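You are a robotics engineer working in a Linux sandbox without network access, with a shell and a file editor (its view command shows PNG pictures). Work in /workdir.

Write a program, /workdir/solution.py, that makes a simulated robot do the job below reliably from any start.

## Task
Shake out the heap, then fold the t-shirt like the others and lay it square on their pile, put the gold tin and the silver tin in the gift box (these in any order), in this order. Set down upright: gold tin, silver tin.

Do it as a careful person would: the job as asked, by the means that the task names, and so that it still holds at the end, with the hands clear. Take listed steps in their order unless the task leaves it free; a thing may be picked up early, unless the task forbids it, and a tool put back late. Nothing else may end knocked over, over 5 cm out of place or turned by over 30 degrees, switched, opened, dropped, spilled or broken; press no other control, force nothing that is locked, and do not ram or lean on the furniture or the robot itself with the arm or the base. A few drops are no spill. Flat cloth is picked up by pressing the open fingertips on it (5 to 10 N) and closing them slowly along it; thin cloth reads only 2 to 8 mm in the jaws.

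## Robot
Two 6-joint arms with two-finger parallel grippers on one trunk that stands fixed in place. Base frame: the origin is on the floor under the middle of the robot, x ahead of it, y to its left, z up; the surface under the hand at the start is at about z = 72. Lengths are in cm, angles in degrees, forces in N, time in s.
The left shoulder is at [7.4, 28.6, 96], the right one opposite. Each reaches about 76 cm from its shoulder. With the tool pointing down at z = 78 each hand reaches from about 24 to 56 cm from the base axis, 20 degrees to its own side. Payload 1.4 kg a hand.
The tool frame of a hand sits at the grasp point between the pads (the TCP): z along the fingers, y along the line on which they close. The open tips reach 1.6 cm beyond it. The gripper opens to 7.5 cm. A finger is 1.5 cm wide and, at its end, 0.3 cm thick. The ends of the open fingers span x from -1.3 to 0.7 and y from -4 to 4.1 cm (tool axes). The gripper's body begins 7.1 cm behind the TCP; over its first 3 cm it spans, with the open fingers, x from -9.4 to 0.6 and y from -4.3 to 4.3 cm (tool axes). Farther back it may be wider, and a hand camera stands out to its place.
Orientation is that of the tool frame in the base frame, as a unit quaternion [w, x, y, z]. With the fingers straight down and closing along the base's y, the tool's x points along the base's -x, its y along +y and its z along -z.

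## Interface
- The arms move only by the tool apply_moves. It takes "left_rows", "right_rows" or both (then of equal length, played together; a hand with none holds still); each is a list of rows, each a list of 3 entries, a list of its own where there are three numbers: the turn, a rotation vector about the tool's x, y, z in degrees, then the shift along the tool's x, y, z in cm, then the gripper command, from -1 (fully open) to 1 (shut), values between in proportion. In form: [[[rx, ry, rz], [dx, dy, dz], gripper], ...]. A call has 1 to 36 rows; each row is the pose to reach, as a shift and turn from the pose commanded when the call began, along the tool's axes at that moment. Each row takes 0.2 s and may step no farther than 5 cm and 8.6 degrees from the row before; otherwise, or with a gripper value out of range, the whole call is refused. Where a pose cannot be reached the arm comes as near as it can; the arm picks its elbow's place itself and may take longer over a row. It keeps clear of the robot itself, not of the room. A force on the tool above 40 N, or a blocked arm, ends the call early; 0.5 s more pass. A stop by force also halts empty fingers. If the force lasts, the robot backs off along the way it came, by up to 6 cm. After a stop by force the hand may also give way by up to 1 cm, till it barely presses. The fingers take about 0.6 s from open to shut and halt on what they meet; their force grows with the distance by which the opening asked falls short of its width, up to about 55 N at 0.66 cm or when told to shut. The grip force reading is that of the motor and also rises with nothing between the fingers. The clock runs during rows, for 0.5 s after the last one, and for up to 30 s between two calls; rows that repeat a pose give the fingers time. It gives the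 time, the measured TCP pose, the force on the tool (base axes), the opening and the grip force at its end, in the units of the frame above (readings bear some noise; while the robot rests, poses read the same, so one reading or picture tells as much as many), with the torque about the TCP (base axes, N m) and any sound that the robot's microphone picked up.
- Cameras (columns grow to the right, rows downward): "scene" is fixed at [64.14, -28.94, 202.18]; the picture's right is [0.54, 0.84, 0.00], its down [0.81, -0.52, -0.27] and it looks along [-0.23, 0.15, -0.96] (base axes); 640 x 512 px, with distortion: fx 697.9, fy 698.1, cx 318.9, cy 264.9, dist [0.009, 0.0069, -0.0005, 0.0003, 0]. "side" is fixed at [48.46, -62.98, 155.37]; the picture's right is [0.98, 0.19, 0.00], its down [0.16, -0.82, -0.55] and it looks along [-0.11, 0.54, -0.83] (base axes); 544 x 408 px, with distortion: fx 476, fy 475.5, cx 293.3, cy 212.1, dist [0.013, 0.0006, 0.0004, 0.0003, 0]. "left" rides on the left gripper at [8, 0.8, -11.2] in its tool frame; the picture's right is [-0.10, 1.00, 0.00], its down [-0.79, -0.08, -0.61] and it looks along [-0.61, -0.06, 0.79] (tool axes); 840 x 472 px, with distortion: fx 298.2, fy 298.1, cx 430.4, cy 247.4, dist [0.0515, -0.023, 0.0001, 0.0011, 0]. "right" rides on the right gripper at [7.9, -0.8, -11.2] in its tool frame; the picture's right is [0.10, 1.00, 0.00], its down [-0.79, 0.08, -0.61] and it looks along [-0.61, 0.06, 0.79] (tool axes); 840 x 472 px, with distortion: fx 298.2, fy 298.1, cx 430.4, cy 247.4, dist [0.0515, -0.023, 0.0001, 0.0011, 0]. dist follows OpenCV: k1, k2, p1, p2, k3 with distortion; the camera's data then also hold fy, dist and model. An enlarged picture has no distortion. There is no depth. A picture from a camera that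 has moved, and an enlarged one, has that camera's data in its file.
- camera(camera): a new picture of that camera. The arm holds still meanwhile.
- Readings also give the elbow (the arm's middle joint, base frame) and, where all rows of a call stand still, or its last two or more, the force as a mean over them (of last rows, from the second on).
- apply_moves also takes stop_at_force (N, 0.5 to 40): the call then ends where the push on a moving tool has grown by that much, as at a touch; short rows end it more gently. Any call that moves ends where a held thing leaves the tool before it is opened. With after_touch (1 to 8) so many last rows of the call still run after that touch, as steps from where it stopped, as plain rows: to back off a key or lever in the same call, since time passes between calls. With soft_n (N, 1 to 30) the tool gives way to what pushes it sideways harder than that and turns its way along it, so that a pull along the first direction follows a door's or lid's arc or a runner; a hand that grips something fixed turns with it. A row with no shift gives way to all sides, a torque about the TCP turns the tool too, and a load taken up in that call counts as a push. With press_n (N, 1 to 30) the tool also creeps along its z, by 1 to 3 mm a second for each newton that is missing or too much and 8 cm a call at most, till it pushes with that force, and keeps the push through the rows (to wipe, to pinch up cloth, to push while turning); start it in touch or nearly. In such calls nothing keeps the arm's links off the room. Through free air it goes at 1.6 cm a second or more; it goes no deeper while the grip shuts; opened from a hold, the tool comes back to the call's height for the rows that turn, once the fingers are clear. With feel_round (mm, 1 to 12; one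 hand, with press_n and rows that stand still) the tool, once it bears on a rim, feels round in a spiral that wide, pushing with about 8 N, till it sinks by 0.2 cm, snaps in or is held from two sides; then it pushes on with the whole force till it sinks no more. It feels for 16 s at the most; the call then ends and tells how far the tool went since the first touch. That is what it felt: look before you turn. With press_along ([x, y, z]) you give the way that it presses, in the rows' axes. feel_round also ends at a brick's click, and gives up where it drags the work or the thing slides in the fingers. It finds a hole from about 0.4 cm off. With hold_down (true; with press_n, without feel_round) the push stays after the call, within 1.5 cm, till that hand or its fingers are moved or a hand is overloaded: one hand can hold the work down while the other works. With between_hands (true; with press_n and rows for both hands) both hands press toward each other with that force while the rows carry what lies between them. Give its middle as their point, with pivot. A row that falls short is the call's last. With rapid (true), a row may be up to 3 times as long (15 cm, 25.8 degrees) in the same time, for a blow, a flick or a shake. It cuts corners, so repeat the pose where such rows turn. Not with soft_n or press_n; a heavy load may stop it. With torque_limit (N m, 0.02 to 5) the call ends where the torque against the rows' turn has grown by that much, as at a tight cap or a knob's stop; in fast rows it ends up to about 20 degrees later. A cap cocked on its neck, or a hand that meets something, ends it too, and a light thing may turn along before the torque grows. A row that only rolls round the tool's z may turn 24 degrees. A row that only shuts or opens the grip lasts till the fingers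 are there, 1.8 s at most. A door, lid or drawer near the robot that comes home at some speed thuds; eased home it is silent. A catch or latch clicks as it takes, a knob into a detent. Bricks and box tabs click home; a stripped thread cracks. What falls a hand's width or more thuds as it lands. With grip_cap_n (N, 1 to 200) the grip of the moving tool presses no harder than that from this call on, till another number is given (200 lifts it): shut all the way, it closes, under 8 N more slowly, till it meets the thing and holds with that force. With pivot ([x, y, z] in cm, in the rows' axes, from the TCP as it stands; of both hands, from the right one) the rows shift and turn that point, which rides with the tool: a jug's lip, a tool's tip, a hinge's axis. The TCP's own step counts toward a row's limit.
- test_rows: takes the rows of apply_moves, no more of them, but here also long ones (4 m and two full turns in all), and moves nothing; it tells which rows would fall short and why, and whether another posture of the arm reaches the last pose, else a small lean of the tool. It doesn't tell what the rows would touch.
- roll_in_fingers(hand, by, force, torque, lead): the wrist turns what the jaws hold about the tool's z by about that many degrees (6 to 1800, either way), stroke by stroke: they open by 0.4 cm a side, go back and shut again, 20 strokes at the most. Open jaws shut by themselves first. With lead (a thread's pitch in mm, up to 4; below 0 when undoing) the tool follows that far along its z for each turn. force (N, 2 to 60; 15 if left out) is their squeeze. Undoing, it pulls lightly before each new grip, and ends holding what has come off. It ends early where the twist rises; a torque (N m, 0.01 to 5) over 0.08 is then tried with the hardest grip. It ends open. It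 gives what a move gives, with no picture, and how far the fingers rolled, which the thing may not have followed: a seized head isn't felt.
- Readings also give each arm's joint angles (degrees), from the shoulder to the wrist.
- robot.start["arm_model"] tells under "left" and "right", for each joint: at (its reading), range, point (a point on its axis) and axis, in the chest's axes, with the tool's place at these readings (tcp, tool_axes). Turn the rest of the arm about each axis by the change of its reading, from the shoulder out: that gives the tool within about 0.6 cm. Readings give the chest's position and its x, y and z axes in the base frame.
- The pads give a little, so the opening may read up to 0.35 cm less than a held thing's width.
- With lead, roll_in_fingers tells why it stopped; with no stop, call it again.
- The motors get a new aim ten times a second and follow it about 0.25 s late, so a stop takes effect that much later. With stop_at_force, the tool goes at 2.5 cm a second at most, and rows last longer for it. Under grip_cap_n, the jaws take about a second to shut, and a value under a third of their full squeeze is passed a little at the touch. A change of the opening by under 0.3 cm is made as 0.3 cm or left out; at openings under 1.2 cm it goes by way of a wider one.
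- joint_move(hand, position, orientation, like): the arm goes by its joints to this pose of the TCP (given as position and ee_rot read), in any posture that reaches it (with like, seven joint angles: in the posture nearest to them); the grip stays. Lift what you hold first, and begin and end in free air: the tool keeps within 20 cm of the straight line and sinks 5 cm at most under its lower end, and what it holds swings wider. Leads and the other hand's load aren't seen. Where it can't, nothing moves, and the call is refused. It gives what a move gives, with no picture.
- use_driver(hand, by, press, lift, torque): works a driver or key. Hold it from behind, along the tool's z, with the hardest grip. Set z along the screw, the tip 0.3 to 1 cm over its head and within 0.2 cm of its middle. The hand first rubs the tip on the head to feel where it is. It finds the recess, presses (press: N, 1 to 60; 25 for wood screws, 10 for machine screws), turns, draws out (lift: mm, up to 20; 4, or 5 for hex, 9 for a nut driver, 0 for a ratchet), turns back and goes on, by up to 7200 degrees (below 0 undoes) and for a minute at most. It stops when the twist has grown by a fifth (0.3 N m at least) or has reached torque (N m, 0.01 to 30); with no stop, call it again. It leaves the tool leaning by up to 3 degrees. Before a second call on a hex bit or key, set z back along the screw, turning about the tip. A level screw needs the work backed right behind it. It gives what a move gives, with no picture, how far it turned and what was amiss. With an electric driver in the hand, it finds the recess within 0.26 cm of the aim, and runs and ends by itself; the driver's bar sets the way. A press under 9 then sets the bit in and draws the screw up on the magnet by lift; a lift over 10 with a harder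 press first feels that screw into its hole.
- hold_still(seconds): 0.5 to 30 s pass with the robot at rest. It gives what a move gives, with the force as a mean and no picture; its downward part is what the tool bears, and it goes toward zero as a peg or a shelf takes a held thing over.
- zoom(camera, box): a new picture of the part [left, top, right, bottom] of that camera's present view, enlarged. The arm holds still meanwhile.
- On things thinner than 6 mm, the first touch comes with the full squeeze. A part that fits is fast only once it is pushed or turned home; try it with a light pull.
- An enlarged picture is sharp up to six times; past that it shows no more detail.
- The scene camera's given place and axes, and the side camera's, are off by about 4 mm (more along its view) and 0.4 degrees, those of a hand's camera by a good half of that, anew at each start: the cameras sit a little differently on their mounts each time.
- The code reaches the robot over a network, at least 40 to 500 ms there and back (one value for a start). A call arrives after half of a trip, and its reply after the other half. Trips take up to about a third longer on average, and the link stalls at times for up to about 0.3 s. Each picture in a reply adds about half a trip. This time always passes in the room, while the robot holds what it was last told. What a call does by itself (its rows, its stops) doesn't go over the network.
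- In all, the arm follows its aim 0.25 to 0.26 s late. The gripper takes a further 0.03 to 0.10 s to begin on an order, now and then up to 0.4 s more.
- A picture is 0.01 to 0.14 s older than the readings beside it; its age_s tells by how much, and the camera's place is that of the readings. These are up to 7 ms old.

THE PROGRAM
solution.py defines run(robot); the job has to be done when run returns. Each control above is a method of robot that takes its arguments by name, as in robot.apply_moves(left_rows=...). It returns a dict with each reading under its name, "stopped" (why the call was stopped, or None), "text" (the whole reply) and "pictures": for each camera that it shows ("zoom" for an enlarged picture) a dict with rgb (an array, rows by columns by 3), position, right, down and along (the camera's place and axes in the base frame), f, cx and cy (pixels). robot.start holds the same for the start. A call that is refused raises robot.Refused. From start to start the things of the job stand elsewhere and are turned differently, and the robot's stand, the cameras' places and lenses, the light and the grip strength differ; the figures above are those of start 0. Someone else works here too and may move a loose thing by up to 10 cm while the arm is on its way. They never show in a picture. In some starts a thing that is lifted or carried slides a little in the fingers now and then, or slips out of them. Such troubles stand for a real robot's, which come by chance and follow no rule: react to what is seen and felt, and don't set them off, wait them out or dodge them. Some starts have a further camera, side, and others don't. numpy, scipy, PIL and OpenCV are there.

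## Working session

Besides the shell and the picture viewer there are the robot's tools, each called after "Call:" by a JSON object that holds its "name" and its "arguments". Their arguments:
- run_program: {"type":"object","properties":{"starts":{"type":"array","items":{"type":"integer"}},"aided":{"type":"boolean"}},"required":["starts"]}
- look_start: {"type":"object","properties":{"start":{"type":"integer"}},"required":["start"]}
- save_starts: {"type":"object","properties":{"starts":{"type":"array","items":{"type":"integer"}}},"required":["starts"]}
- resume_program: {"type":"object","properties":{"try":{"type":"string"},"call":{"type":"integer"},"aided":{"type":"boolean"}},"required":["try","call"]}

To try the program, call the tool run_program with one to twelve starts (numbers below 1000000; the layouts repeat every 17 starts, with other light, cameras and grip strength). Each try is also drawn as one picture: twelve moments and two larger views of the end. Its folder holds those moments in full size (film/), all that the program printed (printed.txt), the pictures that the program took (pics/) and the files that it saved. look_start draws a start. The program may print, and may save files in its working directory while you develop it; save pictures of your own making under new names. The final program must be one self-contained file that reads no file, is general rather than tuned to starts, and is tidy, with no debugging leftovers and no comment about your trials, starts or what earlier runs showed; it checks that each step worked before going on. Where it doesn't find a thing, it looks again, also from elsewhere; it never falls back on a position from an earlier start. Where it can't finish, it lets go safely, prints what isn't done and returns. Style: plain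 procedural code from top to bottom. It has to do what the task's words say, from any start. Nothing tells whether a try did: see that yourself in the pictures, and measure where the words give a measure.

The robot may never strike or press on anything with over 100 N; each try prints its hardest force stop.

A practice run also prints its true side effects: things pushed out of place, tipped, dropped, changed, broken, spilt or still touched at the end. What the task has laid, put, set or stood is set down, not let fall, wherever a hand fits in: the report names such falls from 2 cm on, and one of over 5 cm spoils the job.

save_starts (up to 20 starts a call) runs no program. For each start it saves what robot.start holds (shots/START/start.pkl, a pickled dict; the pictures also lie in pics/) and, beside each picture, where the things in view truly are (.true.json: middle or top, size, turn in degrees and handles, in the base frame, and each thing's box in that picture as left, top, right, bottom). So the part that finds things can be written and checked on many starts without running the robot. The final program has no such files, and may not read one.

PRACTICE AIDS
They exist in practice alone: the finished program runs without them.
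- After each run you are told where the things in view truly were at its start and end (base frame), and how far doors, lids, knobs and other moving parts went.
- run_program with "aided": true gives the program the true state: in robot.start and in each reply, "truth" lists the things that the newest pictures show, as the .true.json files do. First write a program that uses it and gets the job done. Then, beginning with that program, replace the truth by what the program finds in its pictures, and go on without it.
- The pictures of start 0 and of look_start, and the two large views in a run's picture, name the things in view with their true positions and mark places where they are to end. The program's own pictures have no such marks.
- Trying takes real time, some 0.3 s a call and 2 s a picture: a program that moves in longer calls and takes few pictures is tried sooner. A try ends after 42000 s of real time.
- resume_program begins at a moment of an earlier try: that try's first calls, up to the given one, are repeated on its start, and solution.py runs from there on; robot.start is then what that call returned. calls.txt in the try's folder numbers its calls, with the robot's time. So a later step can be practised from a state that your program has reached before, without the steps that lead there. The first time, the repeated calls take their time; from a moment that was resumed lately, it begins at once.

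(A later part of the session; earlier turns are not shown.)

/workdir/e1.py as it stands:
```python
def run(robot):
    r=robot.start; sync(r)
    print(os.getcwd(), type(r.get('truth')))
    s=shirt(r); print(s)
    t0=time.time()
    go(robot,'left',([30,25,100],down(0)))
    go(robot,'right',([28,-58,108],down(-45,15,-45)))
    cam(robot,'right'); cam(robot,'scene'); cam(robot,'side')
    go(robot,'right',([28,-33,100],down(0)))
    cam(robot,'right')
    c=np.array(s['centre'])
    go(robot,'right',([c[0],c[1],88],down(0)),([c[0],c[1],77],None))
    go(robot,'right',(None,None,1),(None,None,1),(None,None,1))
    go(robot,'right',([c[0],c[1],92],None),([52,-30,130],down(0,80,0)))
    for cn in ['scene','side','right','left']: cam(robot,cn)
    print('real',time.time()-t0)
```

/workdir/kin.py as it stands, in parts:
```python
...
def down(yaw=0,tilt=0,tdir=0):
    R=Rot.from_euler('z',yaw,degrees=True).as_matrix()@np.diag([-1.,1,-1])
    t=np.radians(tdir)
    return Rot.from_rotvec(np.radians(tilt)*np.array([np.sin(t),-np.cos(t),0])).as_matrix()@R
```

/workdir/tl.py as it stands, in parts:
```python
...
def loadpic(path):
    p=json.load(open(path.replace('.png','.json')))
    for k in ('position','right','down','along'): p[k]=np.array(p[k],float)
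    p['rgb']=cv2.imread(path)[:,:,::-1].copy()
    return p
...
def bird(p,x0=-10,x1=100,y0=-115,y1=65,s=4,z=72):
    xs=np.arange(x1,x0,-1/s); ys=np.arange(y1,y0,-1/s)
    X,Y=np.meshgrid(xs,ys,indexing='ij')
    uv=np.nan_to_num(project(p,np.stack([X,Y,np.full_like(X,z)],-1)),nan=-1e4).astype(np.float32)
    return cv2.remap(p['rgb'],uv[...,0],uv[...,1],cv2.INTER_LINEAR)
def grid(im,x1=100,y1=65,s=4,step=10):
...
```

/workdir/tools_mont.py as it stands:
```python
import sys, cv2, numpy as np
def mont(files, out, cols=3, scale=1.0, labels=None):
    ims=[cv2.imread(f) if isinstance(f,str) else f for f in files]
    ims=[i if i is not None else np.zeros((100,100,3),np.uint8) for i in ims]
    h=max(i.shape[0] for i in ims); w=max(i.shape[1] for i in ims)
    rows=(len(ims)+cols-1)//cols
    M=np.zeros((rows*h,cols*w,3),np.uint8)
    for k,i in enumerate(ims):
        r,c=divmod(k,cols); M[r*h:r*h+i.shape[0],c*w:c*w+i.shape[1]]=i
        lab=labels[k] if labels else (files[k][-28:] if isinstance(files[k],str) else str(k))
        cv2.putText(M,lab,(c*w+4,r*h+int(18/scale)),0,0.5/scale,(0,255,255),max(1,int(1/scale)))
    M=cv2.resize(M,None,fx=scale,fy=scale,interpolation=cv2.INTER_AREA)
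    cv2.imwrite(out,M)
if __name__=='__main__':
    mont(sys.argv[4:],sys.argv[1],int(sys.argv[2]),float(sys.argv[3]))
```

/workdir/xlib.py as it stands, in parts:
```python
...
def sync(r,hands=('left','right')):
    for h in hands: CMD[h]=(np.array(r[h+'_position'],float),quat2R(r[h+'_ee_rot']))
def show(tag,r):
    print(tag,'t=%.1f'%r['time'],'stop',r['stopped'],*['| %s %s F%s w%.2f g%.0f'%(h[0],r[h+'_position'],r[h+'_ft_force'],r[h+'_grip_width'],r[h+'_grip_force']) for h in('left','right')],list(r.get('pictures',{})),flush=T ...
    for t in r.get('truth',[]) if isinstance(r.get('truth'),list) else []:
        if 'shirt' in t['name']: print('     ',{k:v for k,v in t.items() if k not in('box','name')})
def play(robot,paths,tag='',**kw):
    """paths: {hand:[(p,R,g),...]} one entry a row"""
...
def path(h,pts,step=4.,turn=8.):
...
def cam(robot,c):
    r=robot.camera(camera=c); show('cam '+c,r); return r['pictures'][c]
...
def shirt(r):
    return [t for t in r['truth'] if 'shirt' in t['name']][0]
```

Call:
{"name": "run_program", "arguments": {"starts": [3], "aided": true}}

```text
start 3: the program crashed; ended at 5 s after 3 calls; force stops 0; side effects: none; picture: runs/003_start3/film.png
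truly, at the start (base frame, cm): teal promo t-shirt middle [45.2, -33.9, 75.5], its own corners (two of the hem, then the upper outer ends) [[39.1, -36.4, 72.1], [44.2, -31.6, 72.1], [56.0, -34.9, 72.1], [47.5, -37.8, 72.1]], the middle of its top edge [46.7, -36.1, 79.6], 17% lying open; gold tin middle [33.2, 9.6, 75.3], turned -88.0 degrees; gift box top [46.8, 6.4, 72.8], turned -88.0 degrees; silver tin middle [33.4, 2.2, 75.3], turned -88.0 degrees; gift tray middle [40.8, 6.2, 72.5], turned -88.0 degrees; gift box middle [46.8, 6.4, 74.9], turned -88.0 degrees; barcode reader clear key middle [31.6, 33.8, 76.3], slid to -0.0 (shut 0.0, open 0.2); barcode reader middle [34.0, 34.0, 74.2], turned -30.0 degrees; barcode reader power key middle [33.0, 36.2, 76.3], slid to -0.0 (shut 0.0, open 0.2)
truly, at the end (base frame, cm): teal promo t-shirt middle [45.2, -33.9, 75.5], its own corners (two of the hem, then the upper outer ends) [[39.1, -36.4, 72.1], [44.2, -31.6, 72.1], [56.0, -34.9, 72.1], [47.5, -37.8, 72.1]], the middle of its top edge [46.7, -36.1, 79.6], 17% lying open; gold tin middle [33.2, 9.6, 75.3], turned -88.0 degrees; gift box top [46.8, 6.4, 72.8], turned -88.0 degrees; silver tin middle [33.4, 2.2, 75.3], turned -88.0 degrees; barcode reader clear key middle [31.6, 33.8, 76.3], slid to -0.0 (shut 0.0, open 0.2); barcode reader power key middle [33.0, 36.2, 76.3], slid to -0.0 (shut 0.0, open 0.2); barcode reader middle [34.0, 34.0, 74.2], turned -30.0 degrees; gift tray middle [40.8, 6.2, 72.5], turned -88.0 degrees; folded teal t-shirt middle [41.5, -69.0, 77.8], turned -98.0 degrees; gift box middle [46.8, 6.4, 74.9], turned -88.0 degrees; folded teal t-shirt middle [42.0, -69.1, 75.7], turned -97.0 degrees; folded teal t-shirt middle [41.4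, -69.8, 73.6], turned -100.0 degrees; t-shirt board middle [41.5, -69.1, 72.3], turned -98.0 degrees; strawberry wafer pack middle [52.0, 48.5, 73.1], turned -86.0 degrees
truly, parts that move: barcode reader clear key slides from 0 (shut) to 2 (open) mm: -0 at the start, -0 to -0 on the way, -0 at the end; barcode reader power key slides from 0 (shut) to 2 (open) mm: -0 at the start, -0 to -0 on the way, -0 at the end
 75.5], 'corners': [[57.6, -32.8, 72.3], [48.1, -22.4, 72.3], [36.6, -39.0, 78.0], [44.9, -43.5, 75.2]], 'top_z': 82.3, 'own_corners': [[39.1, -36.4, 72.1], [44.2, -31.6, 72.1], [56.0, -34.9, 72.1], [47.5, -37.8, 72.1]], 'lies_open': 0.17, 'neck': [46.7, -36.1, 79.6]}
go t=1.9 stop None | l [30.22, 24.76, 99.85] F[0.5, -0.6, -0.3] w7.50 g0 | r [29.62, -26.04, 98.24] F[0.0, 0.5, -0.1] w7.50 g0 []
      {'centre': [45.2, -33.9, 75.5], 'corners': [[57.6, -32.8, 72.3], [48.1, -22.4, 72.3], [36.6, -39.0, 78.0], [44.9, -43.5, 75.2]], 'top_z': 82.3, 'own_corners': [[39.1, -36.4, 72.1], [44.2, -31.6, 72.1], [56.0, -34.9, 72.1], [47.5, -37.8, 72.1]], 'lies_open': 0.17, 'neck': [46.7, -36.1, 79.6]}
  !! unreachable right [(8, [28.0, -58.0, 108.0])] 1
go t=4.4 stop None | l [30.22, 24.79, 99.83] F[0.3, -0.8, 0.9] w7.50 g0 | r [27.85, -57.89, 107.79] F[-1.0, 1.8, -1.1] w7.50 g0 []
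      {'centre': [45.2, -33.9, 75.5], 'corners': [[57.6, -32.8, 72.3], [48.1, -22.4, 72.3], [36.6, -39.0, 78.0], [44.9, -43.5, 75.2]], 'top_z': 82.3, 'own_corners': [[39.1, -36.4, 72.1], [44.2, -31.6, 72.1], [56.0, -34.9, 72.1], [47.5, -37.8, 72.1]], 'lies_open': 0.17, 'neck': [46.7, -36.1, 79.6]}
      {'centre': [41.5, -69.0, 77.8], 'size': [21.5, 24.4, 2.1], 'yaw': -98.0, 'tilt': 0, 'foot_top_z': [76.7, 78.8]}
      {'centre': [42.0, -69.1, 75.7], 'size': [21.5, 24.4, 2.1], 'yaw': -97.0, 'tilt': 0, 'foot_top_z': [74.5, 76.9]}
      {'centre': [41.4, -69.8, 73.6], 'size': [21.5, 24.4, 2.1], 'yaw': -100.0, 'tilt': 0, 'foot_top_z': [72.4, 74.8]}
      {'centre': [41.5, -69.1, 72.3], 'size': [25.0, 30.0, 0.6], 'yaw': -98.0, 'tilt': 0, 'foot_top_z': [72.0, 72.6]}
Traceback (most recent call last):
  File "solution.py", line 82, in run
    cam(robot,'right'); cam(robot,'scene'); cam(robot,'side')
    ~~~^^^^^^^^^^^^^^^
  File "solution.py", line 71, in cam
    r=robot.camera(camera=c); show('cam '+c,r); return r['pictures'][c]
                              ~~~~^^^^^^^^^^^^
  File "solution.py", line 35, in show
    print(tag,'t=%.1f'%r['time'],'stop',r['stopped'],*['| %s %s F%s w%.2f g%.0f'%(h[0],r[h+'_position'],r[h+'_ft_force'],r[h+'_grip_width'],r[h+'_grip_force']) for h in('left','right')],list(r.get('pictures',{})),flush=True)
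                       ~^^^^^^^^
KeyError: 'time'
```

```bash
cd /workdir; python3 - <<'E'
s=open('xlib.py').read()
s=s.replace("def show(tag,r):\n","def show(tag,r):\n    if 'time' not in r: return\n")
s=s.replace("if 'shirt' in t['name']: print('     ',{k:v for k,v in t.items() if k not in('box','name')})","if 'promo' in t['name']: print('     ',{k:v for k,v in t.items() if k not in('box','name','corners')})")
s=s.replace("if 'shirt' in t['name']][0]","if 'promo' in t['name']][0]")
open('xlib.py','w').write(s)
E
cat kin.py xlib.py e1.py > solution.py
```

```text
(no output)
```

Call:
{"name": "run_program", "arguments": {"starts": [3], "aided": true}}

```text
start 3: the program ran to its end; ended at 18 s after 14 calls; force stops 0; side effects: promo tee is still touched; picture: runs/004_start3/film.png
truly, at the start (base frame, cm): teal promo t-shirt middle [45.2, -33.9, 75.5], its own corners (two of the hem, then the upper outer ends) [[39.1, -36.4, 72.1], [44.2, -31.6, 72.1], [56.0, -34.9, 72.1], [47.5, -37.8, 72.1]], the middle of its top edge [46.7, -36.1, 79.6], 17% lying open; gold tin middle [33.2, 9.6, 75.3], turned -88.0 degrees; gift box top [46.8, 6.4, 72.8], turned -88.0 degrees; silver tin middle [33.4, 2.2, 75.3], turned -88.0 degrees; gift tray middle [40.8, 6.2, 72.5], turned -88.0 degrees; gift box middle [46.8, 6.4, 74.9], turned -88.0 degrees; barcode reader clear key middle [31.6, 33.8, 76.3], slid to -0.0 (shut 0.0, open 0.2); barcode reader middle [34.0, 34.0, 74.2], turned -30.0 degrees; barcode reader power key middle [33.0, 36.2, 76.3], slid to -0.0 (shut 0.0, open 0.2)
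truly, at the end (base frame, cm): teal promo t-shirt middle [54.7, -29.2, 123.1], its own corners (two of the hem, then the upper outer ends) [[62.8, -30.4, 105.0], [58.6, -27.7, 110.6], [61.7, -27.2, 126.2], [62.4, -29.3, 123.1]], the middle of its top edge [53.4, -30.3, 130.2], 10% lying open; gold tin middle [33.2, 9.6, 75.3], turned -88.0 degrees; gift box top [46.8, 6.4, 72.8], turned -88.0 degrees; silver tin middle [33.4, 2.2, 75.3], turned -88.0 degrees; barcode reader clear key middle [31.6, 33.8, 76.3], slid to -0.0 (shut 0.0, open 0.2); barcode reader power key middle [33.0, 36.2, 76.3], slid to -0.0 (shut 0.0, open 0.2); barcode reader middle [34.0, 34.0, 74.2], turned -30.0 degrees; gift tray middle [40.8, 6.2, 72.5], turned -88.0 degrees; gift box middle [46.8, 6.4, 74.9], turned -88.0 degrees; strawberry wafer pack middle [52.0, 48.5, 73.1], turned -86.0 degrees
truly, parts that move: barcode reader clear key slides from 0 (shut) to 2 (open) mm: -0 at the start, -0 to -0 on the way, -0 at the end; barcode reader power key slides from 0 (shut) to 2 (open) mm: -0 at the start, -0 to -0 on the way, -0 at the end
/workdir/runs/004_start3 <class 'list'>
{'name': 'teal promo t-shirt', 'centre': [45.2, -33.9, 75.5], 'corners': [[57.6, -32.8, 72.3], [48.1, -22.4, 72.3], [36.6, -39.0, 78.0], [44.9, -43.5, 75.2]], 'top_z': 82.3, 'own_corners': [[39.1, -36.4, 72.1], [44.2, -31.6, 72.1], [56.0, -34.9, 72.1], [47.5, -37.8, 72.1]], 'lies_open': 0.17, 'neck': [46.7, -36.1, 79.6]}
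go t=1.9 stop None | l [30.22, 24.76, 99.85] F[0.5, -0.6, -0.3] w7.50 g0 | r [29.62, -26.04, 98.24] F[0.0, 0.5, -0.1] w7.50 g0 []
      {'centre': [45.2, -33.9, 75.5], 'top_z': 82.3, 'own_corners': [[39.1, -36.4, 72.1], [44.2, -31.6, 72.1], [56.0, -34.9, 72.1], [47.5, -37.8, 72.1]], 'lies_open': 0.17, 'neck': [46.7, -36.1, 79.6]}
  !! unreachable right [(8, [28.0, -58.0, 108.0])] 1
go t=4.5 stop None | l [30.22, 24.78, 99.83] F[0.3, -0.8, 0.9] w7.50 g0 | r [27.79, -57.85, 107.82] F[-1.3, 2.1, -1.1] w7.50 g0 []
      {'centre': [45.2, -33.9, 75.5], 'top_z': 82.3, 'own_corners': [[39.1, -36.4, 72.1], [44.2, -31.6, 72.1], [56.0, -34.9, 72.1], [47.5, -37.8, 72.1]], 'lies_open': 0.17, 'neck': [46.7, -36.1, 79.6]}
go t=7.6 stop None | l [30.22, 24.8, 99.83] F[0.8, -0.7, 0.2] w7.50 g0 | r [27.93, -33.11, 99.93] F[2.4, -0.5, 1.1] w7.50 g0 []
      {'centre': [45.2, -33.9, 75.5], 'top_z': 82.3, 'own_corners': [[39.1, -36.4, 72.1], [44.2, -31.6, 72.1], [56.0, -34.9, 72.1], [47.5, -37.8, 72.1]], 'lies_open': 0.17, 'neck': [46.7, -36.1, 79.6]}
go t=10.5 stop None | l [30.22, 24.79, 99.83] F[1.3, -0.1, 0.7] w7.50 g0 | r [45.77, -34.06, 77.42] F[0.0, -0.3, 0.9] w7.50 g0 []
      {'centre': [45.3, -34.0, 74.9], 'top_z': 80.9, 'own_corners': [[39.1, -36.3, 72.1], [44.2, -31.6, 72.1], [56.7, -34.7, 72.1], [47.5, -37.7, 72.1]], 'lies_open': 0.17, 'neck': [47.2, -36.3, 76.6]}
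go t=13.2 stop None | l [30.22, 24.79, 99.83] F[1.5, -0.9, -0.3] w7.50 g0 | r [45.77, -34.05, 77.26] F[-1.0, 0.3, 0.5] w1.00 g52 []
      {'centre': [45.1, -33.3, 74.9], 'top_z': 81.0, 'own_corners': [[38.3, -35.2, 72.1], [43.9, -30.9, 72.1], [56.8, -34.7, 72.1], [47.0, -37.1, 72.1]], 'lies_open': 0.17, 'neck': [47.3, -34.4, 76.1]}
go t=16.9 stop None | l [30.22, 24.79, 99.83] F[1.1, -0.8, 1.0] w7.50 g0 | r [52.22, -29.89, 128.54] F[-1.1, -0.3, -2.1] w0.99 g52 []
      {'centre': [55.0, -29.2, 122.9], 'top_z': 135.3, 'own_corners': [[63.6, -30.7, 105.1], [59.1, -28.0, 110.5], [61.8, -27.3, 126.0], [62.5, -29.3, 122.9]], 'lies_open': 0.1, 'neck': [53.5, -30.3, 129.9]}
real 113.04623699188232
```

```bash
cd /workdir; ls runs/004_start3 runs/004_start3/*; cat runs/004_start3/calls.txt | cut -c1-200; cd runs/004_start3/pics; python3 /workdir/tools_mont.py /workdir/tmp/m1.png 2 1.0 $(ls *right.png | sed -n '2,4p') $(ls *left.png | tail -1) $(ls *scene.png | tail -1) $(ls *side.png | tail -1)
```

```text
runs/004_start3/calls.txt
runs/004_start3/film.png
runs/004_start3/printed.txt
runs/004_start3/solution.py

runs/004_start3:
calls.txt
film
film.png
pics
printed.txt
solution.py

runs/004_start3/film:
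00_0s.png
01_0s.png
02_5s.png
03_5s.png
04_10s.png
05_10s.png
06_17s.png
07_17s.png
08_17s.png
09_17s.png
10_18s.png
11_18s.png

runs/004_start3/pics:
000_left.json
000_left.png
000_right.json
000_right.png
000_scene.json
000_scene.png
000_side.json
000_side.png
003_right.json
003_right.png
004_scene.json
004_scene.png
005_side.json
005_side.png
007_right.json
007_right.png
013_scene.json
013_scene.png
014_side.json
014_side.png
015_right.json
015_right.png
016_left.json
016_left.png
1 1.9 s apply_moves
2 4.5 s apply_moves
3 4.7 s camera
4 5.0 s camera
5 5.4 s camera
6 7.6 s apply_moves
7 7.8 s camera
8 10.5 s apply_moves
9 13.2 s apply_moves
10 16.9 s apply_moves
11 17.2 s camera
12 17.5 s camera
13 17.8 s camera
14 18.2 s camera
```

View /workdir/tmp/m1.png

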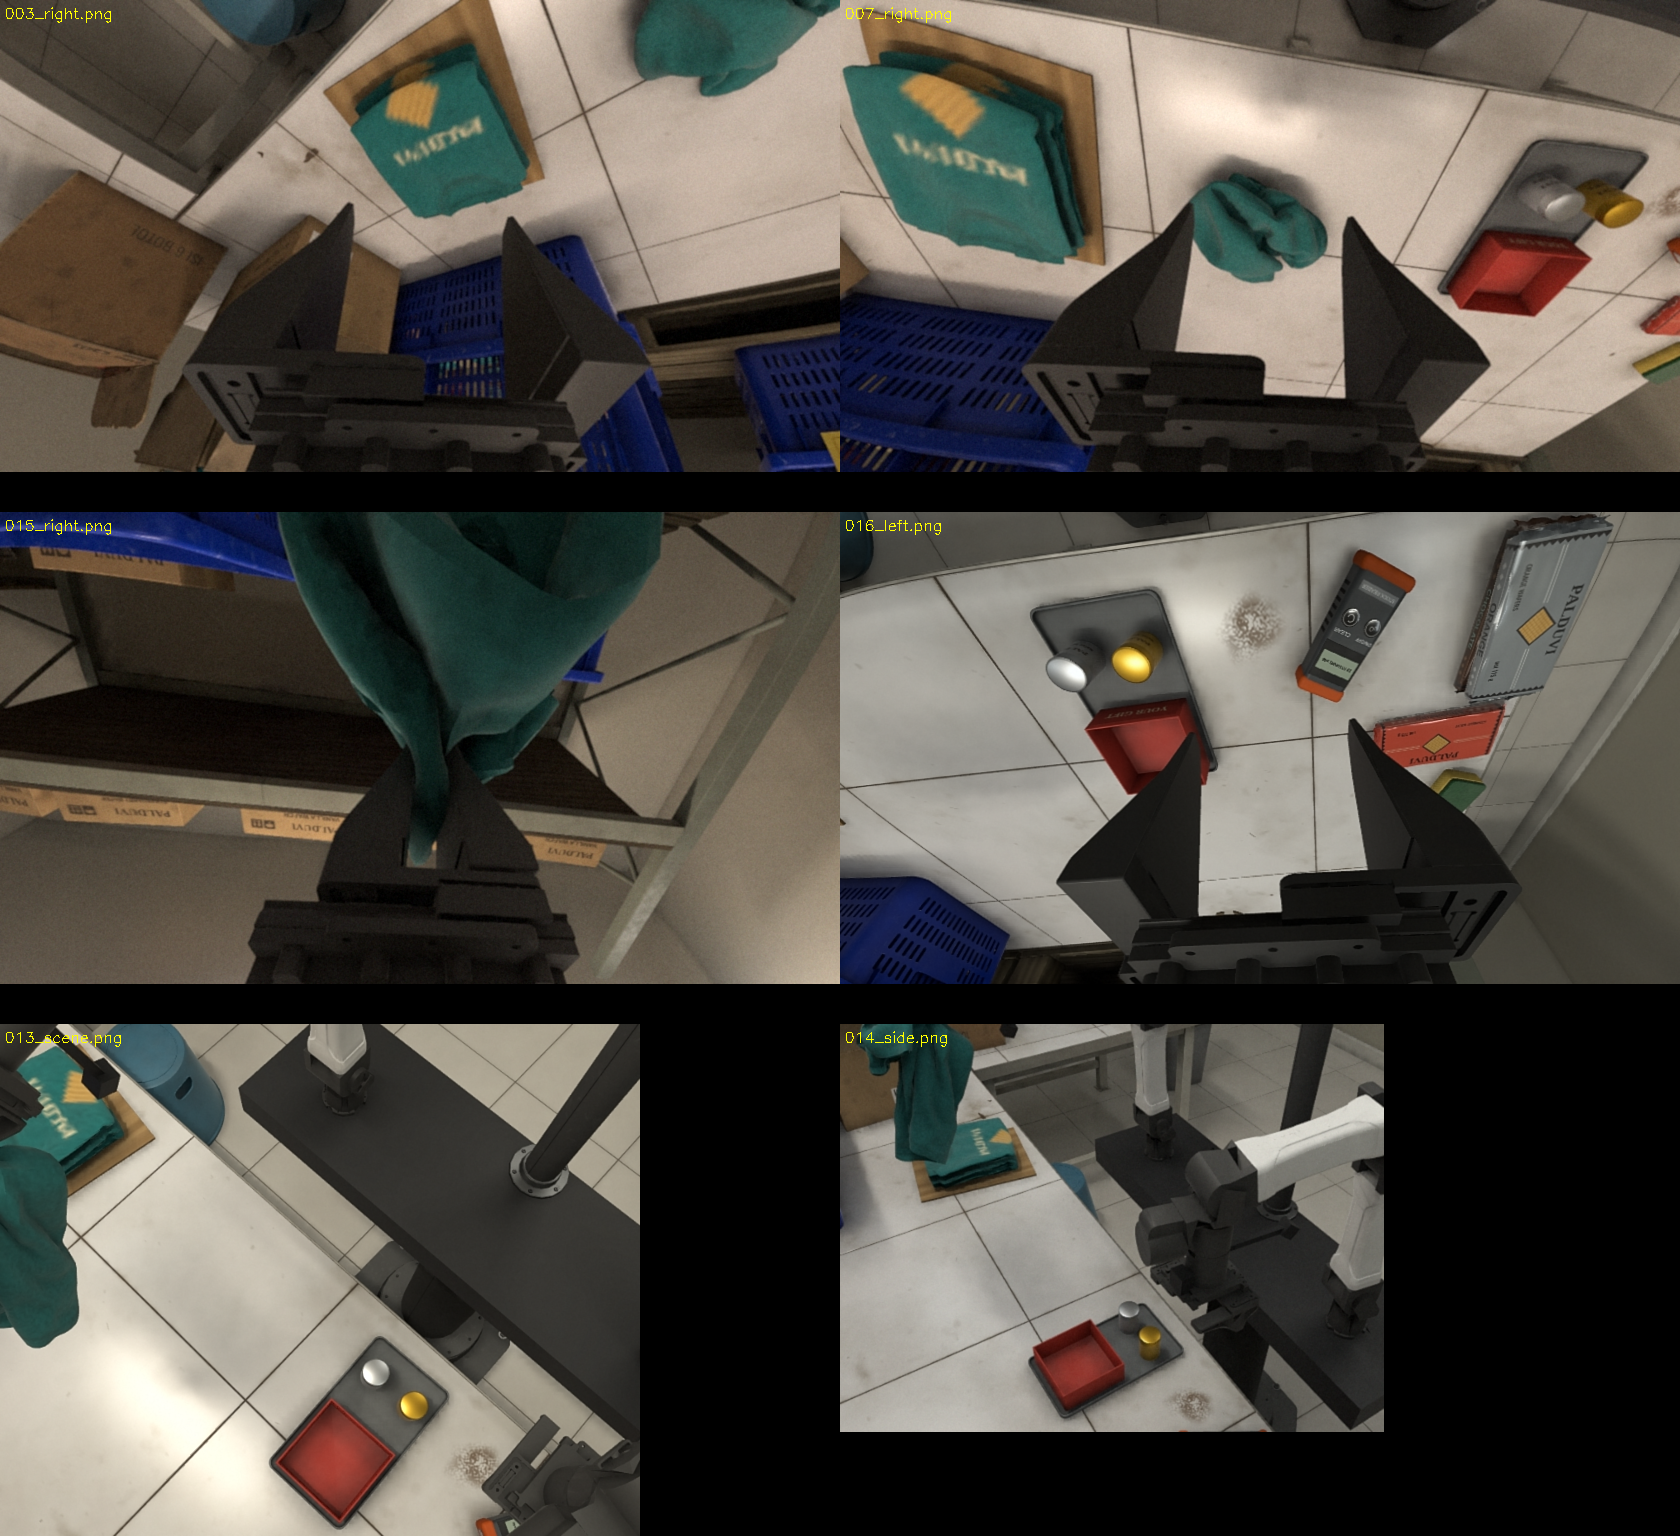

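View /workdir/runs/004_start3/film.png

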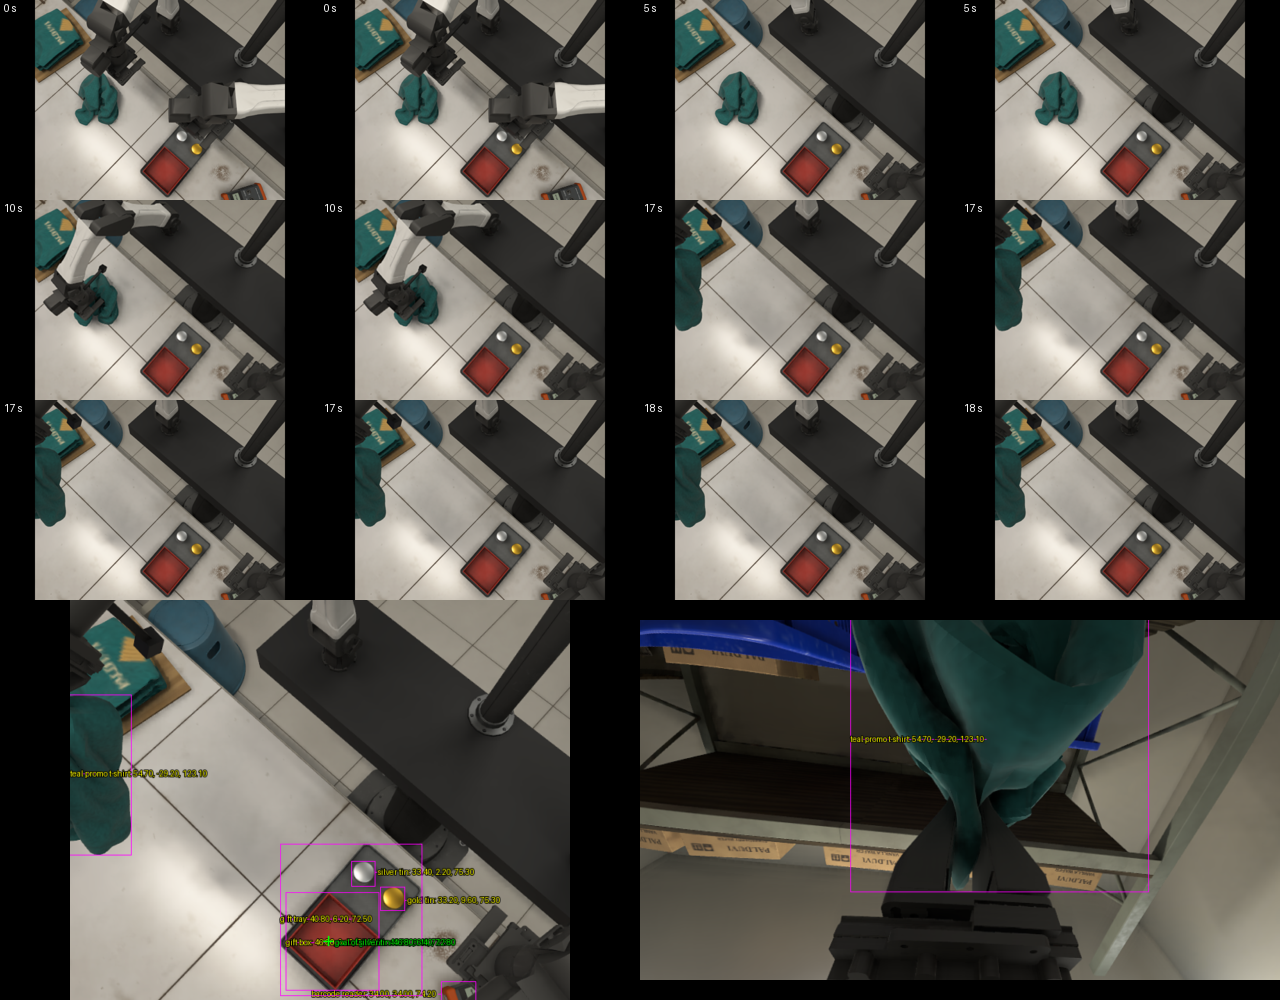

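```bash
cd /workdir; which gcc cc g++ clang tcc rustc; cat > e2.py <<'E'
def run(robot):
    r=robot.start; sync(r)
    t0=time.time(); log=[]
    def snap(c):
        cam(robot,c); log.append((c,LAST[c+'_joint angles'])); print('real',time.time()-t0)
    play(robot,{'left':path('left',[([32,8,100],down(-40))]),'right':path('right',[([26,-55,106],down(-45,15,-45))])})
    print('real',time.time()-t0)
    snap('right'); snap('left')
    play(robot,{'left':path('left',[([36,-8,110],down(-50,30,-50))]),'right':path('right',[([36,-36,99],down(0))])})
    snap('right'); snap('left')
    json.dump(log,open('log.json','w'))
    print('T0',t0,time.time())
E
sed -i "s/if 'promo' in t\['name'\]: print/if 'promo' in t['name'] and VERB: print/; s/^CMD={};/VERB=False; CMD={};/" xlib.py
cat kin.py xlib.py e2.py > solution.py
```

```text
which: no gcc in (/usr/local/sbin:/usr/local/bin:/usr/sbin:/usr/bin:/sbin:/bin)
which: no cc in (/usr/local/sbin:/usr/local/bin:/usr/sbin:/usr/bin:/sbin:/bin)
which: no g++ in (/usr/local/sbin:/usr/local/bin:/usr/sbin:/usr/bin:/sbin:/bin)
which: no clang in (/usr/local/sbin:/usr/local/bin:/usr/sbin:/usr/bin:/sbin:/bin)
which: no tcc in (/usr/local/sbin:/usr/local/bin:/usr/sbin:/usr/bin:/sbin:/bin)
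which: no rustc in (/usr/local/sbin:/usr/local/bin:/usr/sbin:/usr/bin:/sbin:/bin)
```

Call:
{"name": "run_program", "arguments": {"starts": [11,8,4,12], "aided": true}}

```text
start 11: the program ran to its end; ended at 5 s after 6 calls; force stops 0; side effects: none; picture: runs/005_start11/film.png
truly, at the start (base frame, cm): teal promo t-shirt middle [56.3, -47.1, 75.6], its own corners (two of the hem, then the upper outer ends) [[55.9, -54.5, 72.3], [54.2, -45.9, 74.0], [66.4, -45.6, 72.1], [48.6, -52.5, 72.1]], the middle of its top edge [61.1, -37.8, 72.3], 17% lying open; gold tin middle [42.8, -5.8, 75.3], turned -90.0 degrees; gift box top [56.3, -9.4, 72.8], turned -90.0 degrees; silver tin middle [42.8, -13.2, 75.3], turned -90.0 degrees; barcode reader clear key middle [41.6, 18.8, 76.3], slid to -0.0 (shut 0.0, open 0.2); barcode reader power key middle [43.0, 21.2, 76.3], slid to -0.0 (shut 0.0, open 0.2); barcode reader middle [44.0, 19.0, 74.2], turned -30.0 degrees; gift tray middle [50.3, -9.5, 72.5], turned -90.0 degrees; gift box middle [56.3, -9.4, 74.9], turned -90.0 degrees
truly, at the end (base frame, cm): teal promo t-shirt middle [56.3, -47.1, 75.6], its own corners (two of the hem, then the upper outer ends) [[55.9, -54.5, 72.3], [54.2, -45.9, 74.0], [66.4, -45.6, 72.1], [48.6, -52.5, 72.1]], the middle of its top edge [61.1, -37.8, 72.3], 17% lying open; gold tin middle [42.8, -5.8, 75.3], turned -90.0 degrees; gift box top [56.3, -9.4, 72.8], turned -90.0 degrees; silver tin middle [42.8, -13.2, 75.3], turned -90.0 degrees; barcode reader clear key middle [41.6, 18.8, 76.3], slid to -0.0 (shut 0.0, open 0.2); barcode reader power key middle [43.0, 21.2, 76.3], slid to -0.0 (shut 0.0, open 0.2); gift tray middle [50.3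, -9.5, 72.5], turned -90.0 degrees; barcode reader middle [44.0, 19.0, 74.2], turned -30.0 degrees; gift box middle [56.3, -9.4, 74.9], turned -90.0 degrees
truly, parts that move: barcode reader clear key slides from 0 (shut) to 2 (open) mm: -0 at the start, -0 to -0 on the way, -0 at the end; barcode reader power key slides from 0 (shut) to 2 (open) mm: -0 at the start, -0 to -0 on the way, -0 at the end
 t=2.2 stop None | l [31.82, 7.98, 99.86] F[-1.4, 1.3, -0.3] w7.49 g0 | r [25.88, -54.99, 105.93] F[-0.6, 1.3, -0.2] w7.49 g0 []
real 1.3625843524932861
real 3.310971736907959
real 4.613948583602905
  !! unreachable left [(2, [34.0, -2.0, 106.0]), (3, [35.0, -5.0, 108.0]), (4, [36.0, -8.0, 110.0])] 3
 t=4.1 stop None | l [35.02, -1.44, 105.88] F[-0.8, 0.6, -1.7] w7.49 g0 | r [31.07, -45.51, 102.37] F[1.7, -1.2, 0.9] w7.49 g0 []
real 6.728167533874512
real 8.11972188949585
T0 1798891958.0681899 1798891966.1882105

start 8: the program ran to its end; ended at 5 s after 6 calls; force stops 0; side effects: none; picture: runs/005_start8/film.png
truly, at the start (base frame, cm): teal promo t-shirt middle [52.7, -47.9, 75.6], its own corners (two of the hem, then the upper outer ends) [[53.1, -40.6, 72.3], [54.8, -49.1, 74.0], [42.6, -49.5, 72.1], [60.4, -42.5, 72.1]], the middle of its top edge [47.9, -57.2, 72.3], 16% lying open; gold tin middle [37.7, -3.2, 75.3], turned -84.0 degrees; gift box top [51.5, -5.5, 72.8], turned -84.0 degrees; silver tin middle [38.5, -10.6, 75.3], turned -84.0 degrees; barcode reader power key middle [38.0, 21.2, 76.3], slid to -0.0 (shut 0.0, open 0.2); barcode reader clear key middle [36.6, 18.8, 76.3], slid to -0.0 (shut 0.0, open 0.2); barcode reader middle [39.0, 19.0, 74.2], turned -30.0 degrees; strawberry wafer pack middle [57.0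, 33.5, 73.1], turned -86.0 degrees; gift tray middle [45.5, -6.1, 72.5], turned -84.0 degrees
truly, at the end (base frame, cm): teal promo t-shirt middle [52.7, -47.9, 75.6], its own corners (two of the hem, then the upper outer ends) [[53.1, -40.6, 72.3], [54.8, -49.1, 74.0], [42.6, -49.5, 72.1], [60.4, -42.5, 72.1]], the middle of its top edge [47.9, -57.2, 72.3], 16% lying open; gold tin middle [37.7, -3.2, 75.3], turned -84.0 degrees; gift box top [51.5, -5.5, 72.8], turned -84.0 degrees; silver tin middle [38.5, -10.6, 75.3], turned -84.0 degrees; gift tray middle [45.5, -6.1, 72.5], turned -84.0 degrees; gift box middle [51.5, -5.5, 74.9], turned -84.0 degrees; barcode reader clear key middle [36.6, 18.8, 76.3], slid to -0.0 (shut 0.0, open 0.2); barcode reader power key middle [38.0, 21.2, 76.3], slid to -0.0 (shut 0.0, open 0.2); barcode reader middle [39.0, 19.0, 74.2], turned -30.0 degrees
truly, parts that move: barcode reader power key slides from 0 (shut) to 2 (open) mm: -0 at the start, -0 to -0 on the way, -0 at the end; barcode reader clear key slides from 0 (shut) to 2 (open) mm: -0 at the start, -0 to -0 on the way, -0 at the end
 t=2.1 stop None | l [32.01, 8.09, 100.12] F[-0.9, 2.1, -0.9] w7.49 g0 | r [25.94, -55.05, 106.0] F[-1.0, 1.1, -1.0] w7.49 g0 []
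real 1.2917554378509521
real 3.2226459980010986
real 4.3643128871917725
  !! unreachable left [(2, [34.0, -2.0, 106.0]), (3, [35.0, -5.0, 108.0]), (4, [36.0, -8.0, 110.0])] 3
 t=4.4 stop None | l [35.45, -3.04, 106.65] F[0.5, -0.3, -1.2] w7.49 g0 | r [32.93, -42.25, 101.71] F[-0.2, -0.5, 0.1] w7.49 g0 []
real 6.889296293258667
real 8.0944664478302
T0 1798891957.802052 1798891965.8967903

start 4: the program ran to its end; ended at 5 s after 6 calls; force stops 0; side effects: none; picture: runs/005_start4/film.png
truly, at the start (base frame, cm): teal promo t-shirt middle [48.8, -46.1, 75.5], its own corners (two of the hem, then the upper outer ends) [[54.9, -43.7, 72.1], [49.8, -48.4, 72.1], [38.0, -45.1, 72.1], [46.4, -42.2, 72.1]], the middle of its top edge [47.3, -44.0, 79.7], 17% lying open; gold tin middle [34.5, -4.6, 75.3], turned -98.0 degrees; gift box top [47.4, -10.1, 72.8], turned -98.0 degrees; silver tin middle [33.5, -11.9, 75.3], turned -98.0 degrees; barcode reader clear key middle [31.6, 18.8, 76.3], slid to -0.0 (shut 0.0, open 0.2); barcode reader power key middle [33.0, 21.2, 76.3], slid to -0.0 (shut 0.0, open 0.2); barcode reader middle [34.0, 19.0, 74.2], turned -30.0 degrees; gift tray middle [41.4, -9.3, 72.5], turned -98.0 degrees; gift box middle [47.4, -10.1, 74.9], turned -98.0 degrees
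truly, at the end (base frame, cm): teal promo t-shirt middle [48.8, -46.1, 75.5], its own corners (two of the hem, then the upper outer ends) [[54.9, -43.7, 72.1], [49.8, -48.4, 72.1], [38.0, -45.1, 72.1], [46.4, -42.2, 72.1]], the middle of its top edge [47.3, -44.0, 79.7], 17% lying open; gold tin middle [34.5, -4.6, 75.3], turned -98.0 degrees; gift box top [47.4, -10.1, 72.8], turned -98.0 degrees; silver tin middle [33.5, -11.9, 75.3], turned -98.0 degrees; gift box middle [47.4, -10.1, 74.9], turned -98.0 degrees; gift tray middle [41.4, -9.3, 72.5], turned -98.0 degrees; barcode reader clear key middle [31.6, 18.8, 76.3], slid to -0.0 (shut 0.0, open 0.2); barcode reader power key middle [33.0, 21.2, 76.3], slid to -0.0 (shut 0.0, open 0.2); barcode reader middle [34.0, 19.0, 74.2], turned -30.0 degrees
truly, parts that move: barcode reader clear key slides from 0 (shut) to 2 (open) mm: -0 at the start, -0 to -0 on the way, -0 at the end; barcode reader power key slides from 0 (shut) to 2 (open) mm: -0 at the start, -0 to -0 on the way, -0 at the end
 t=2.3 stop None | l [33.18, 6.97, 99.76] F[-0.9, 0.9, -2.0] w7.51 g0 | r [25.85, -54.86, 105.85] F[-0.6, 1.1, -1.4] w7.51 g0 []
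real 1.442383050918579
real 3.563023567199707
real 4.839514493942261
  !! unreachable left [(2, [34.0, -2.0, 106.0]), (3, [35.0, -5.0, 108.0]), (4, [36.0, -8.0, 110.0])] 3
 t=4.5 stop None | l [37.26, -5.91, 108.34] F[-1.5, 2.6, -2.5] w7.51 g0 | r [32.48, -42.37, 101.98] F[1.4, -0.3, 0.4] w7.51 g0 []
real 7.586520671844482
real 8.935145139694214
T0 1798891958.5765355 1798891967.5119934

start 12: the program ran to its end; ended at 6 s after 6 calls; force stops 0; side effects: none; picture: runs/005_start12/film.png
truly, at the start (base frame, cm): teal promo t-shirt middle [43.8, -41.1, 75.5], its own corners (two of the hem, then the upper outer ends) [[49.9, -38.7, 72.1], [44.8, -43.4, 72.1], [33.0, -40.1, 72.1], [41.4, -37.2, 72.1]], the middle of its top edge [42.3, -39.0, 79.7], 17% lying open; gold tin middle [30.7, 0.1, 75.3], turned -111.0 degrees; gift box top [42.0, -8.2, 72.8], turned -111.0 degrees; silver tin middle [28.0, -6.8, 75.3], turned -111.0 degrees; barcode reader clear key middle [26.6, 23.8, 76.3], slid to -0.0 (shut 0.0, open 0.2); gift tray middle [36.4, -6.1, 72.5], turned -111.0 degrees; barcode reader power key middle [28.0, 26.2, 76.3], slid to -0.0 (shut 0.0, open 0.2); barcode reader middle [29.0, 24.0, 74.2], turned -30.0 degrees; gift box middle [42.0, -8.2, 74.9], turned -111.0 degrees
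truly, at the end (base frame, cm): teal promo t-shirt middle [43.8, -41.1, 75.5], its own corners (two of the hem, then the upper outer ends) [[49.9, -38.7, 72.1], [44.8, -43.4, 72.1], [33.0, -40.1, 72.1], [41.4, -37.2, 72.1]], the middle of its top edge [42.3, -39.0, 79.7], 17% lying open; gold tin middle [30.7, 0.1, 75.3], turned -111.0 degrees; gift box top [42.0, -8.2, 72.8], turned -111.0 degrees; silver tin middle [28.0, -6.8, 75.3], turned -111.0 degrees; gift box middle [42.0, -8.2, 74.9], turned -111.0 degrees; gift tray middle [36.4, -6.1, 72.5], turned -111.0 degrees; barcode reader clear key middle [26.6, 23.8, 76.3], slid to -0.0 (shut 0.0, open 0.2); barcode reader middle [29.0, 24.0, 74.2], turned -30.0 degrees; barcode reader power key middle [28.0, 26.2, 76.3], slid to -0.0 (shut 0.0, open 0.2); folded teal t-shirt middle [38.8, -77.5, 77.8], turned -110.0 degrees
truly, parts that move: barcode reader clear key slides from 0 (shut) to 2 (open) mm: -0 at the start, -0 to -0 on the way, -0 at the end; barcode reader power key slides from 0 (shut) to 2 (open) mm: -0 at the start, -0 to -0 on the way, -0 at the end
 t=2.3 stop None | l [31.98, 8.0, 100.06] F[-1.9, 1.2, -1.3] w7.49 g0 | r [26.01, -54.91, 106.01] F[-0.3, 0.7, -0.7] w7.49 g0 []
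real 1.4578328132629395
real 3.8021862506866455
real 5.039147138595581
  !! unreachable left [(2, [34.0, -2.0, 106.0]), (3, [35.0, -5.0, 108.0]), (4, [36.0, -8.0, 110.0])] 3
 t=4.7 stop None | l [35.05, -4.35, 107.96] F[-0.8, 1.3, -1.0] w7.49 g0 | r [34.32, -39.01, 100.34] F[-0.7, 0.2, 0.0] w7.49 g0 []
real 7.414952278137207
real 8.868067502975464
T0 1798891958.9402275 1798891967.8086329
```

```bash
cd /workdir
ls runs/005_start11/pics; python3 - <<'E'
from tl import *
from tools_mont import mont
import glob
ims=[]
for s in [11,8,4,12]:
    f=sorted(glob.glob(f'runs/005_start{s}/pics/*right.png'))[1]
    p=loadpic(f)
    ims.append(grid(bird(p,x0=10,x1=90,y0=-110,y1=-10,s=6,z=78.8),x1=90,y1=-10,s=6)[:,:,::-1])
mont(ims,'tmp/m1.png',2,1.0)
E
```

```text
000_left.json
000_left.png
000_right.json
000_right.png
000_scene.json
000_scene.png
000_side.json
000_side.png
002_right.json
002_right.png
003_left.json
003_left.png
005_right.json
005_right.png
006_left.json
006_left.png
```

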